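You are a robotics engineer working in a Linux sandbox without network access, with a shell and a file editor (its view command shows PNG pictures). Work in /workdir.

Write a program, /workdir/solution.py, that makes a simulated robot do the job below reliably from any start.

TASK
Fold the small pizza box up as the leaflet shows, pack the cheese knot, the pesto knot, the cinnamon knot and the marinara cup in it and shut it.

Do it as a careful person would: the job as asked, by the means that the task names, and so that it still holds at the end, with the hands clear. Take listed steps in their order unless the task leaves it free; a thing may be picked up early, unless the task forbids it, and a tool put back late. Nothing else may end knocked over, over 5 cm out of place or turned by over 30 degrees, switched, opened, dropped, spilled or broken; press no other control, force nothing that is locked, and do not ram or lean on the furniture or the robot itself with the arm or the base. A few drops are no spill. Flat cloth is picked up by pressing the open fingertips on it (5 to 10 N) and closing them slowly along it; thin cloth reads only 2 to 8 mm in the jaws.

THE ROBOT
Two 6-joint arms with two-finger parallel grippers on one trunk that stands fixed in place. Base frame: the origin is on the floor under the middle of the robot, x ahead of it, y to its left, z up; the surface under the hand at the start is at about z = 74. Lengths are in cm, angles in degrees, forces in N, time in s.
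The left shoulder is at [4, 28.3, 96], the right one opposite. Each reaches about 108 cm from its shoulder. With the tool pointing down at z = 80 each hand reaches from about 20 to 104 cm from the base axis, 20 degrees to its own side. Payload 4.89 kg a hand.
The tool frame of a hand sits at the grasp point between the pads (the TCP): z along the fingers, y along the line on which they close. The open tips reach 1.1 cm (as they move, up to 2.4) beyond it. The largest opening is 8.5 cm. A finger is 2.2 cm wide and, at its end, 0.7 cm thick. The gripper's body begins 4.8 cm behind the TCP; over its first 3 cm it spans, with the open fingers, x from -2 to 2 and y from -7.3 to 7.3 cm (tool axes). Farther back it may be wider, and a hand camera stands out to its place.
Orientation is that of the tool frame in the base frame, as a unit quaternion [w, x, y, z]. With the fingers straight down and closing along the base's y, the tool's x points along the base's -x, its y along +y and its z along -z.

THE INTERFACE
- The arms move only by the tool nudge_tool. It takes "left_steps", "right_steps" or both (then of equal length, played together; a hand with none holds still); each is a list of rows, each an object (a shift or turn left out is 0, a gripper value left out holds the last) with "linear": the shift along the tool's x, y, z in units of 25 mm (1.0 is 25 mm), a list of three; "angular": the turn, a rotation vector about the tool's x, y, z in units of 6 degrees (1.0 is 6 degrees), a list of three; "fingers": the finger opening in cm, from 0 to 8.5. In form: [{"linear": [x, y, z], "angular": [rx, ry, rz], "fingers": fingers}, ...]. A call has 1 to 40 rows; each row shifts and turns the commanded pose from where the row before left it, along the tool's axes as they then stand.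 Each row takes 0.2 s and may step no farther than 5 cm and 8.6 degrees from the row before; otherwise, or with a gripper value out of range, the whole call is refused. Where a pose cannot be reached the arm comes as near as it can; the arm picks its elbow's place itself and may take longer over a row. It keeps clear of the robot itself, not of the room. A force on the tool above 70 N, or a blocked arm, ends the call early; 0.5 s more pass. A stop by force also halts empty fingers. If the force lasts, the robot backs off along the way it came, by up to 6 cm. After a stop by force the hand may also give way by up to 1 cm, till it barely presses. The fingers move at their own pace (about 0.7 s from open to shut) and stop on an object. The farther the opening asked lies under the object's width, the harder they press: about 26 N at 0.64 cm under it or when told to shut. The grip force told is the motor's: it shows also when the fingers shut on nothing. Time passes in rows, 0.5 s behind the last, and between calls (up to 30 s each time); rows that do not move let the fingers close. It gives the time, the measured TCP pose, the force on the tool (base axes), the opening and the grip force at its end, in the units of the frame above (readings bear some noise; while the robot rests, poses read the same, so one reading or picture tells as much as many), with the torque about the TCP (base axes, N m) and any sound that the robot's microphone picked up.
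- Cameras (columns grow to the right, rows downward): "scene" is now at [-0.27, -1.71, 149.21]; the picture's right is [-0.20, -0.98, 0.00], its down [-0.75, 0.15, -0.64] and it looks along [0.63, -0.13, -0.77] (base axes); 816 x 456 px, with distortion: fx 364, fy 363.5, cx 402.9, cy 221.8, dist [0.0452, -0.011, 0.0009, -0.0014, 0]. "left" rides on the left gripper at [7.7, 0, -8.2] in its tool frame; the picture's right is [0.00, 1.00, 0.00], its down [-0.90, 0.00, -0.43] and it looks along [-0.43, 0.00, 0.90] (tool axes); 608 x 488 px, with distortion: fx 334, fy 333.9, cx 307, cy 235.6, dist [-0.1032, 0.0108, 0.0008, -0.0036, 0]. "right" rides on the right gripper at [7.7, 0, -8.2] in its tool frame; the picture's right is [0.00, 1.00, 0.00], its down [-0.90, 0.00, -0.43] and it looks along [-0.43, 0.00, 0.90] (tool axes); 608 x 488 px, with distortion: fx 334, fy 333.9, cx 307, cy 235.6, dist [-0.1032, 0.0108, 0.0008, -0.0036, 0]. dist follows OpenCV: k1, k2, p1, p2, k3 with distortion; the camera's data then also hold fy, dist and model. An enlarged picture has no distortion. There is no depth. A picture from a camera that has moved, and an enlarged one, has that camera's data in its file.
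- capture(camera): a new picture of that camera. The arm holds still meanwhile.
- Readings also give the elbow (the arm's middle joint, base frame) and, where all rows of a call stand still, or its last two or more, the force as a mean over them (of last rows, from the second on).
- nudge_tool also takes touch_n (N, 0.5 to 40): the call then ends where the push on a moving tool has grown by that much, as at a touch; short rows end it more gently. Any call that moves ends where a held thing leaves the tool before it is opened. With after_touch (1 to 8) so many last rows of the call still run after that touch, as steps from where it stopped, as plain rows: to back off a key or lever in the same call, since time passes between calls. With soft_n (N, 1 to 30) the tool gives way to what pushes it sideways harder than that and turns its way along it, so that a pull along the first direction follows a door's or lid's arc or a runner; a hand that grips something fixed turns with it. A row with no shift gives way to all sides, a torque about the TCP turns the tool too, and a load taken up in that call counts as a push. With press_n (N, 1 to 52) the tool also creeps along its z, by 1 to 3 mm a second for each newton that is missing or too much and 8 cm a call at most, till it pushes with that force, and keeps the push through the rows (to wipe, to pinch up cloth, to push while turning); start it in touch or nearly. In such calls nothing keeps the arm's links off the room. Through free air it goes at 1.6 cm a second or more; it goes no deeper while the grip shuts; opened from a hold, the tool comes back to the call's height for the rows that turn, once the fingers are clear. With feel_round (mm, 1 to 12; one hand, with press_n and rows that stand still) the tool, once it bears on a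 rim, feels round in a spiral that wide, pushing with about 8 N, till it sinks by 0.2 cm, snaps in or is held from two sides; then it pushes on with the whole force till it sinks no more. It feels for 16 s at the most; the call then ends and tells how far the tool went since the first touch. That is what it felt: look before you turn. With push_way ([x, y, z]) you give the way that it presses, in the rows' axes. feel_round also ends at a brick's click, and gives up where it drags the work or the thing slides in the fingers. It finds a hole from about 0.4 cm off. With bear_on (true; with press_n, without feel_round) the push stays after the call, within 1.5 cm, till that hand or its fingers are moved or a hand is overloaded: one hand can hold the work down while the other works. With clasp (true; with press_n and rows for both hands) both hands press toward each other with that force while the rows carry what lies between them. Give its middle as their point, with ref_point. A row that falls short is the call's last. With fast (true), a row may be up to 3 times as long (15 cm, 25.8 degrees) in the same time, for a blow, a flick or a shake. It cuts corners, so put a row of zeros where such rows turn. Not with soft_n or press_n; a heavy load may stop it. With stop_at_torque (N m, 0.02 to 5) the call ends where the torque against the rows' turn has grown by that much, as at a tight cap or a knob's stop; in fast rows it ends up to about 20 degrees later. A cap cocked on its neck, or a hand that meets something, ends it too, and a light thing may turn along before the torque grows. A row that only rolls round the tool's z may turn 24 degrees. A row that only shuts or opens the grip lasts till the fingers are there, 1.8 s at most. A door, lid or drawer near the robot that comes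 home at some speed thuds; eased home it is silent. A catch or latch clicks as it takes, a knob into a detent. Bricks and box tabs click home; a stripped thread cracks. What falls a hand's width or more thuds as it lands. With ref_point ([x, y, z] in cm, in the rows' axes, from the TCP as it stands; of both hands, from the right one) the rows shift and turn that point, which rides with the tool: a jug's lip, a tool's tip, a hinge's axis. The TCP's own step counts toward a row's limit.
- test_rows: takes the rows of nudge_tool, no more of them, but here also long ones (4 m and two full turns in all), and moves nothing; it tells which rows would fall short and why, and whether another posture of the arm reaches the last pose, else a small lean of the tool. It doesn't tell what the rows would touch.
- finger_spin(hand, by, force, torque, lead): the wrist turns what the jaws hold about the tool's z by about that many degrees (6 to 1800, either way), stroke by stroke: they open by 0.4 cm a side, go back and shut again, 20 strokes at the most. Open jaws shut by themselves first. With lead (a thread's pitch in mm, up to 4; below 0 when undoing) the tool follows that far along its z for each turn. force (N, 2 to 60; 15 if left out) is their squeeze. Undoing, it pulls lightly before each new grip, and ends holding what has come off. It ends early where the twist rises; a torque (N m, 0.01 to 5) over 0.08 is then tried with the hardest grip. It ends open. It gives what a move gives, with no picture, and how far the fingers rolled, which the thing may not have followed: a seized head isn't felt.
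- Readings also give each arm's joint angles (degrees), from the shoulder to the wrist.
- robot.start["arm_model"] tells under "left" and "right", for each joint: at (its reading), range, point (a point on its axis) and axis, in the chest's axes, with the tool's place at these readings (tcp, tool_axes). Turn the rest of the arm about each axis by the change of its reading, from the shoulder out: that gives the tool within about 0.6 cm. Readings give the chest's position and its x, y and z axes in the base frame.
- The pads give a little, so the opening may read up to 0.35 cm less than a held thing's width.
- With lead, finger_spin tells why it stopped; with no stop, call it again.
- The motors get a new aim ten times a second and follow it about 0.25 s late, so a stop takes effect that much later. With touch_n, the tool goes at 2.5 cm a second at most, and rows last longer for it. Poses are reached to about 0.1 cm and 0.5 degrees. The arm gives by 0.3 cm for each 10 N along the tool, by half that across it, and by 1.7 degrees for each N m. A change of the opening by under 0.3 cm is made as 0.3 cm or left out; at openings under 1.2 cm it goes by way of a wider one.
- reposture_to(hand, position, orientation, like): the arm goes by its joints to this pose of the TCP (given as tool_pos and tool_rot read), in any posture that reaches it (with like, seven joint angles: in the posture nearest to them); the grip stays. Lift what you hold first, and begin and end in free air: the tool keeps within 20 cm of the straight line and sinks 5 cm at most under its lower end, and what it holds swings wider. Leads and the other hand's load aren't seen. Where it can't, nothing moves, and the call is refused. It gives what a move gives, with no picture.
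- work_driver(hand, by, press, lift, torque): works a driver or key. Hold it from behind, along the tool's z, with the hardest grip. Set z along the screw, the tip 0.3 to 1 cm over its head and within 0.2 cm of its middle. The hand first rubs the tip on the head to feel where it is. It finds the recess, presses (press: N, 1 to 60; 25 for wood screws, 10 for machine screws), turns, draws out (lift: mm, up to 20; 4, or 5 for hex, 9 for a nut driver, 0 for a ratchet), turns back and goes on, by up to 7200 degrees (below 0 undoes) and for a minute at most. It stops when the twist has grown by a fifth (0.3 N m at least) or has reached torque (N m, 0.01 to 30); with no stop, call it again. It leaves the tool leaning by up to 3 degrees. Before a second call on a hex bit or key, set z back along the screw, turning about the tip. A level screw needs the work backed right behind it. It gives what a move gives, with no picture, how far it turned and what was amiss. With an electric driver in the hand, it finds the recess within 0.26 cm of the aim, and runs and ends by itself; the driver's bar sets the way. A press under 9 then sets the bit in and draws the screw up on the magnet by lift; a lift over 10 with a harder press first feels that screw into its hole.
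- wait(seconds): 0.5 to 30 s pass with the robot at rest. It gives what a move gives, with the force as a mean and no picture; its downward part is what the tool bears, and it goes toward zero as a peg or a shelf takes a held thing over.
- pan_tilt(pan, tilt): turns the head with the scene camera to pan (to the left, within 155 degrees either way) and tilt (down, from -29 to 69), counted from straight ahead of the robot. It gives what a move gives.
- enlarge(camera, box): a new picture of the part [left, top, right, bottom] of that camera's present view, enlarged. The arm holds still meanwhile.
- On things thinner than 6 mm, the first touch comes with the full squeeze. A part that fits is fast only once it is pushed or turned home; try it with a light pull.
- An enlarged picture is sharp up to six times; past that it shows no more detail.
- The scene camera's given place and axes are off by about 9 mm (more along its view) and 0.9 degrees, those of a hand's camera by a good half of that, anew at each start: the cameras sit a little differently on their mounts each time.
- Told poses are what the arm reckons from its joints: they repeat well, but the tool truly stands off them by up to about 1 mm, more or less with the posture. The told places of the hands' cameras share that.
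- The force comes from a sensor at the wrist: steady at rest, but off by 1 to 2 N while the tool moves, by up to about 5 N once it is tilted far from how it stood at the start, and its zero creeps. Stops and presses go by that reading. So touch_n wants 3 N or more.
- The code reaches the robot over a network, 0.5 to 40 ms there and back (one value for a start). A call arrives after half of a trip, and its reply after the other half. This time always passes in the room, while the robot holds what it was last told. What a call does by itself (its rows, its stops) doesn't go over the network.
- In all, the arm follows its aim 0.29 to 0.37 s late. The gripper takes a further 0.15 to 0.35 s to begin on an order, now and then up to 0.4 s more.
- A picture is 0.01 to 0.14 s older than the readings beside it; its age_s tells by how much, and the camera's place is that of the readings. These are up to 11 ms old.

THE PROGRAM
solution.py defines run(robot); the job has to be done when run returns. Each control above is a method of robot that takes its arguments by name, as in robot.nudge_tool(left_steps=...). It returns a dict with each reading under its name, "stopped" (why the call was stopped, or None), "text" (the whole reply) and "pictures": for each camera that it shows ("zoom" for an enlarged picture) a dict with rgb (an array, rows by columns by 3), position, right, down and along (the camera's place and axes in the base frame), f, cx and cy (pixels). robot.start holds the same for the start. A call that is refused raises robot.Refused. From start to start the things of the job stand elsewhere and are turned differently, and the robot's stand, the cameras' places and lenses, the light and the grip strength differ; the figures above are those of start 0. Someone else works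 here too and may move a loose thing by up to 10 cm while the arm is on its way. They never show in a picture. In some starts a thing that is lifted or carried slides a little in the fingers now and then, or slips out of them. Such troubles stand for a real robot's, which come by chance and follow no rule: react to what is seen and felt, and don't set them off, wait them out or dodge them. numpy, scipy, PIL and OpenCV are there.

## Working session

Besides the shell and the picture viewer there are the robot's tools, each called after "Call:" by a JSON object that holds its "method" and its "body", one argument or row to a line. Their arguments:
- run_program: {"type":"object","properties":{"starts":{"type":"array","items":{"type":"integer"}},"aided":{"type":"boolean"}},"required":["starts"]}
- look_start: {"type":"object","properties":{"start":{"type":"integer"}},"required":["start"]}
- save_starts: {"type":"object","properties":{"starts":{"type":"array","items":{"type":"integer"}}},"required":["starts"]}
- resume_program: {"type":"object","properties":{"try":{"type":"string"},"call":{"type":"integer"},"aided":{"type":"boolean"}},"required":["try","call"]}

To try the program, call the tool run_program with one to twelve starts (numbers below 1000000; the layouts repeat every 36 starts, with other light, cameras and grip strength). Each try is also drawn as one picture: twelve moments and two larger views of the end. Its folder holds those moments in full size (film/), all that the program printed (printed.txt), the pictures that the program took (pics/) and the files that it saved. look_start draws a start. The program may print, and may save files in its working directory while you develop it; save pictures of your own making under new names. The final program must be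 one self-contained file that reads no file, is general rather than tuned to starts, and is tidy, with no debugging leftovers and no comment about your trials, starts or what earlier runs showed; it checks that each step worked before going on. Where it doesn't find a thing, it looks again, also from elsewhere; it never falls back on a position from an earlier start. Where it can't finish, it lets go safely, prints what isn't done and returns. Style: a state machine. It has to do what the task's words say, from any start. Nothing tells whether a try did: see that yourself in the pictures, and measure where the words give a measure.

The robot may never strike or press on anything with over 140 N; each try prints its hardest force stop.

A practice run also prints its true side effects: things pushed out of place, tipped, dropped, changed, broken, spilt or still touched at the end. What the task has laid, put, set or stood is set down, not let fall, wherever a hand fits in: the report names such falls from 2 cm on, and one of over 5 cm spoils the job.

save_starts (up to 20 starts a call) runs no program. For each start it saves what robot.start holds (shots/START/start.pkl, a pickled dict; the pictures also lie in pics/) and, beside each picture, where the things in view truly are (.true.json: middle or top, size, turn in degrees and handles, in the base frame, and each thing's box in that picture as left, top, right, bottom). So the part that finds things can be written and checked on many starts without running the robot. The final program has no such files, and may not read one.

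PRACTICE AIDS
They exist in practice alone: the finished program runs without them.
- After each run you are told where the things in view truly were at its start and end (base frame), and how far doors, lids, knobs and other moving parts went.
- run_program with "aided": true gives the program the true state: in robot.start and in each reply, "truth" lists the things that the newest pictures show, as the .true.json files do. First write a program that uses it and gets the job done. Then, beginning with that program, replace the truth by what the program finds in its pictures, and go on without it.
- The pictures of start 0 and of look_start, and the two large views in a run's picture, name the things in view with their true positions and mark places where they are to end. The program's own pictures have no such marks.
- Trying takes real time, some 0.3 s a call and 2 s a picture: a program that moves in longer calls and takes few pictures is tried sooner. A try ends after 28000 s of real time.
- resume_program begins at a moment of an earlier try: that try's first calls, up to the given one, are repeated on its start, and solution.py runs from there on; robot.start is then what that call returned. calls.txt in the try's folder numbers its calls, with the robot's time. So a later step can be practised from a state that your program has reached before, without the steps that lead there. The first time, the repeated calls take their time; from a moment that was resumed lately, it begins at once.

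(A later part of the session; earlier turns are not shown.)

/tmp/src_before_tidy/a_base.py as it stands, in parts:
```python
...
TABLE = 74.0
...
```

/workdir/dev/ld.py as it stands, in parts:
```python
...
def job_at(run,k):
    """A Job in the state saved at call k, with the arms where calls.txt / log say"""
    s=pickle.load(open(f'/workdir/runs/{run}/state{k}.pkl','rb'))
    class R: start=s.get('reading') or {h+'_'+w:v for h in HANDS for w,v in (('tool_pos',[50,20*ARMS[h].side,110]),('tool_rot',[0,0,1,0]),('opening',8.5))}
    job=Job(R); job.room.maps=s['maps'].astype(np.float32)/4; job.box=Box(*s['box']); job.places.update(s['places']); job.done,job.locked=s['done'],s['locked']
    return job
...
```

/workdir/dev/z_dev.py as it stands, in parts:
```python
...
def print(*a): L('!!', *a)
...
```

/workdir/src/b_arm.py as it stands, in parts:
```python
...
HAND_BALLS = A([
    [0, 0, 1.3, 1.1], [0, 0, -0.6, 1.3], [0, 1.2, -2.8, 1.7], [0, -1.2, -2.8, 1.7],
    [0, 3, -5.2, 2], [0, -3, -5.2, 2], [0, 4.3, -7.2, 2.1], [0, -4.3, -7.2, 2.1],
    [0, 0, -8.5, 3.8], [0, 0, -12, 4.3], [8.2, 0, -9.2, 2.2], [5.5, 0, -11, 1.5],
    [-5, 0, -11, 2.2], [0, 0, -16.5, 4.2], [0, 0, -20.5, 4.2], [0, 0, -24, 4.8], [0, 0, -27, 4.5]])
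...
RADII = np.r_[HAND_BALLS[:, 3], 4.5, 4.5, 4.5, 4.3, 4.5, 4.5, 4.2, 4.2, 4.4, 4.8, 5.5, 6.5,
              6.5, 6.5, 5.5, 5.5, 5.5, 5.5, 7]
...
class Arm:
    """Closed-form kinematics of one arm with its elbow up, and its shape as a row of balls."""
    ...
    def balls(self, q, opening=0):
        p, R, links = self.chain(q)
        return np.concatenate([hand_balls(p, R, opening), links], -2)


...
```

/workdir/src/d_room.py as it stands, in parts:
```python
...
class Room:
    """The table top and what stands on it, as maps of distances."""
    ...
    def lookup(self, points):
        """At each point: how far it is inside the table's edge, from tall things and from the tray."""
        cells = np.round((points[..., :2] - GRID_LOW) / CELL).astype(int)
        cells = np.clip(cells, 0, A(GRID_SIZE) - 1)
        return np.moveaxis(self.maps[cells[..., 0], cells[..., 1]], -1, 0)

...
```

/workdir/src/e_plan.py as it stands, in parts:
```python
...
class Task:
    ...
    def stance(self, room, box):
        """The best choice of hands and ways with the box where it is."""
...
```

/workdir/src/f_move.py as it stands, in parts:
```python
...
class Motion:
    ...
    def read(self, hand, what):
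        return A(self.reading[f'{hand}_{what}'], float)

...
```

Call:
{"method": "resume_program", "body": {
  "try": "runs/060_start218",
  "call": 232,
  "aided": true
}}

```text
start 218: the program ran to its end; ended at 703 s after 47 calls; force stops 0; side effects: none; picture: runs/063_start218/film.png
truly, at the start (base frame, cm): small pizza box middle [48.3, -68.1, 74.1], turned -137.0 degrees; cheese knot middle [53.9, -9.1, 75.7], turned -138.0 degrees; small pizza box inside top [48.4, -68.2, 74.3], turned -137.0 degrees; pesto knot middle [47.7, -14.8, 75.7], turned -88.0 degrees; cinnamon knot middle [59.5, -15.4, 75.7], turned -38.0 degrees; marinara cup middle [53.3, -21.0, 75.7], turned -138.0 degrees; small pizza box inner wall middle [36.1, -55.0, 74.1], turned to -0.0 degrees (shut 90.0, open 0.0); small pizza box wall top middle [38.0, -57.0, 74.1], turned to -0.0 degrees (shut 90.0, open 0.0); order tray middle [53.6, -15.1, 74.6], turned -138.0 degrees; small pizza box left front ear middle [48.5, -51.2, 74.1], turned to -0.0 degrees (shut 90.0, open 0.0); small pizza box front wall middle [40.0, -59.2, 74.1], turned to -0.0 degrees (shut 90.0, open 0.0); small pizza box right front ear middle [31.4, -67.1, 74.1], turned to -0.0 degrees (shut 90.0, open 0.0); small pizza box left side middle [56.9, -60.2, 74.1], turned to 0.0 degrees (shut 90.0, open 0.0); small pizza box right side middle [39.7, -76.1, 74.1], turned to 0.0 degrees (shut 90.0, open 0.0)
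truly, at the end (base frame, cm): small pizza box middle [33.4, -69.2, 74.2], turned -20.0 degrees; cheese knot middle [53.9, -9.1, 75.7], turned -138.0 degrees; small pizza box inside top [33.5, -69.0, 74.3], turned -20.0 degrees; pesto knot middle [47.7, -14.8, 75.7], turned -88.0 degrees; cinnamon knot middle [59.5, -15.4, 75.7], turned -38.0 degrees; marinara cup middle [53.3, -21.0, 75.7], turned -138.0 degrees; small pizza box lid middle [41.5, -46.7, 74.1], turned to 0.2 degrees (shut 90.0, open 0.0); small pizza box lid flap middle [45.4, -36.1, 74.2], turned to 0.0 degrees (shut 90.0, open 0.0); small pizza box left lid wing middle [31.6, -42.7, 74.2], turned to 0.2 degrees (shut 90.0, open 0.0); small pizza box right lid wing middle [51.7, -50.0, 74.2], turned to 0.0 degrees (shut 90.0, open 0.0); small pizza box back wall middle [37.6, -57.7, 74.2], turned to -0.2 degrees (shut 90.0, open 0.0); small pizza box left back ear middle [30.6, -58.4, 76.7], turned to 92.7 degrees (shut 90.0, open 0.0); small pizza box right back ear middle [42.4, -62.7, 76.7], turned to 93.2 degrees (shut 90.0, open 0.0); small pizza box wall top middle [30.3, -78.0, 79.2], turned to 93.0 degrees (shut 90.0, open 0.0); small pizza box left side middle [24.8, -66.1, 76.7], turned to 89.9 degrees (shut 90.0, open 0.0); small pizza box inner wall middle [30.4, -77.6, 76.7], turned to 86.2 degrees (shut 90.0, open 0.0)
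truly, parts that move: small pizza box inner wall turns from 90 (shut) to 0 (open) degrees: -0 at the start, -0 to 103.7 on the way, 86.2 at the end; small pizza box wall top turns from 90 (shut) to 0 (open) degrees: -0 at the start, -0 to 97.6 on the way, 93 at the end; small pizza box left front ear turns from 90 (shut) to 0 (open) degrees: -0 at the start, -68.4 to 170.9 on the way, 89.6 at the end; small pizza box front wall turns from 90 (shut) to 0 (open) degrees: -0 at the start, -0.7 to 90.1 on the way, 89.5 at the end; small pizza box right front ear turns from 90 (shut) to 0 (open) degrees: -0 at the start, -68.2 to 163.2 on the way, 89.6 at the end; small pizza box left side turns from 90 (shut) to 0 (open) degrees: 0 at the start, 0 to 157.8 on the way, 89.9 at the end; small pizza box right side turns from 90 (shut) to 0 (open) degrees: 0 at the start, 0 to 157.8 on the way, 90.5 at the end; small pizza box left back ear turns from 90 (shut) to 0 (open) degrees: 0 at the start, -68.3 to 164.1 on the way, 92.7 at the end
```

```bash
cd /workdir && grep -v "^ ~" runs/063_start218/log.txt | cut -c1-150 | head -24; grep -c . runs/063_start218/log.txt; (OMP_NUM_THREADS=1 timeout 560 python3 dev/mock.py 044 045 046 047 048 049 050 051 059 060 > /tmp/mock.txt 2>&1; grep -v "calls" /tmp/mock.txt | cut -c1-200 | head -30; grep -c calls /tmp/mock.txt)
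```

```text
== [0] t=588.2 slide_box  box [ 33.46 -30.33 220.36]
  [1] t=592.4 r n13 tip [-9.2  -0.05 13.04] F [0.59 0.54 0.4 ] op 2.96 gf 0.1 | [  33.6  -30.3 -140. ] FW=46 WT=50 IW=16 RFE=89 RBE=93 LS=90 LFE=90 LB
  [3] t=597.3 r n4 tip [-9.15 -0.    2.98] F [-0.05 -0.22 -0.1 ] op 2.96 gf 0.0 | [  33.6  -30.3 -140. ] FW=46 WT=50 IW=16 RFE=89 RBE=93 LS=90 LFE=90 
  [4] t=599.4 r n4 tip [-9.15  0.01  2.95] F [ 0.29 -0.12 -0.2 ] op 0.29 gf 18.4 | [  33.6  -30.4 -140. ] FW=46 WT=50 IW=16 RFE=89 RBE=93 LS=90 LFE=90
  [5] t=608.1 r n40 tip [21.68 20.73  2.97] F [-0.42 -0.96  1.  ] op 0.29 gf 17.8 | [ 30.5 -69.3 -90. ] FW=46 WT=50 IW=16 RS=90 RFE=89 RBE=93 LS=90 LF
  [6] t=614.6 r n29 tip [29.9  21.74  2.94] F [ 0.27 -0.76  0.6 ] op 0.29 gf 17.9 | [ 33.4 -69.2 -20. ] FW=46 WT=50 IW=16 RS=90 RFE=89 RBE=93 LS=90 LF
  [7] t=616.6 r n4 tip [-9.29 -0.01  2.94] F [-1.14 -0.09  0.6 ] op 3.0 gf 0.2 | [ 33.4 -69.2 -20. ] FW=46 WT=50 IW=16 RS=90 RFE=89 RBE=93 LS=90 LFE=9
  [8] t=618.5 r n6 tip [-9.33  0.02 12.5 ] F [ 0.5   0.07 -0.7 ] op 3.0 gf 0.0 | [ 33.4 -69.2 -20. ] FW=46 WT=50 IW=16 RS=90 RFE=89 RBE=93 LS=90 LFE=9
  [9] t=621.9 r n13 tip [ 4.18  7.03 25.56] F [-1.22 -0.75 -0.6 ] op 8.51 gf 0.1 | [ 33.4 -69.2 -20. ] FW=46 WT=50 IW=16 RS=90 RFE=89 RBE=93 LS=90 LFE
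== [9] t=621.9 roll_front inner wall box [ 33.2  -69.36 340.06]
  [11] t=627.4 l n23 tip [-0.03 28.18 11.97] F [ 0.86  1.16 -0.2 ] op 0.0 gf 18.4 | [ 33.4 -69.2 -20. ] IW=16 RS=90 RBE=93 LS=90 LBE=93
  [12] t=633.0 r n24 tip [  0.04 -19.95  11.92] F [-0.48  1.32  0.6 ] op 4.52 gf 0.0 | [ 33.4 -69.2 -20. ] FW=46 WT=50 IW=16 RFE=89 LFE=90
  [15] t=638.3 l n4 tip [ 0.01 23.98  1.88] F [0.74 0.9  0.3 ] op 0.0 gf 18.6 | [ 33.4 -69.2 -20. ] FW=46 WT=50 IW=16 RBE=93 LBE=93
  [16] t=640.2 l n8 tip [ 0.03 23.97  0.65] F [-0.14  0.69  1.8 ] op 0.0 gf 13.3 stopped in row 7 (left hand): the force on the tool changed by as muc
  [17] t=642.3 l n7 tip [ 0.03 23.98  0.61] F [-2.95 -2.44 20.  ] op 0.0 gf 13.4 | [ 33.4 -69.2 -20. ] FW=46 WT=50 IW=16 RBE=93 LBE=93
  [18] t=646.6 r n4 tip [ -0.04 -20.06   3.05] F [0.  0.  0.5] op 4.52 gf 0.1 | [ 33.4 -69.2 -20. ] FW=46 WT=50 IW=16 RFE=89 LFE=90
  [19] t=651.9 r n23 tip [-0.01 -7.93  4.81] F [-0.83 -1.25  1.  ] op 4.52 gf 0.1 | [ 33.4 -69.2 -20. ] FW=90 WT=68 IW=18 RFE=90 LFE=90
  [20] t=654.0 r n7 tip [-0.01 -8.41  4.74] F [ 0.86 -0.33  1.2 ] op 5.24 gf 0.2 | [ 33.4 -69.2 -20. ] FW=84 WT=81 IW=22 RFE=90 LFE=90
  [21] t=654.9 r n1 tip [ 0.01 -8.42  4.4 ] F [ 0.24 -0.66  1.3 ] op 5.24 gf 0.1 | [ 33.4 -69.2 -20. ] FW=84 WT=84 IW=23 RFE=90 LFE=90
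  [22] t=656.2 r n3 tip [-0.03 -7.99  4.11] F [ 0.65 -0.93  1.7 ] op 4.12 gf 1.9 | [ 33.4 -69.2 -20. ] FW=85 WT=88 IW=26 RFE=90 LFE=90
  [23] t=657.5 r n3 tip [-0.04 -8.01  3.27] F [0.02 0.54 3.7 ] op 3.55 gf 0.3 | [ 33.4 -69.2 -20. ] FW=89 WT=97 IW=30 RFE=90 LS=90 LFE=90
  [24] t=658.9 r n3 tip [-0.03 -8.26  2.74] F [-0.16  2.81  4.4 ] op 2.89 gf 2.0 | [ 33.4 -69.2 -20. ] FW=89 WT=98 IW=43 RFE=90 LS=90 LFE=90
  [25] t=661.4 r n5 tip [-0.02 -8.51  2.68] F [-1.47  2.02  4.1 ] op 3.25 gf 0.9 | [ 33.4 -69.2 -20. ] FW=89 WT=97 IW=47 RFE=90 LS=90 LFE=90
  [26] t=663.1 r n5 tip [-0.05 -8.64  2.45] F [-0.07  1.67  3.3 ] op 3.8 gf 0.9 | [ 33.4 -69.2 -20. ] FW=89 WT=97 IW=50 RFE=90 LS=90 LFE=90
52
57
```

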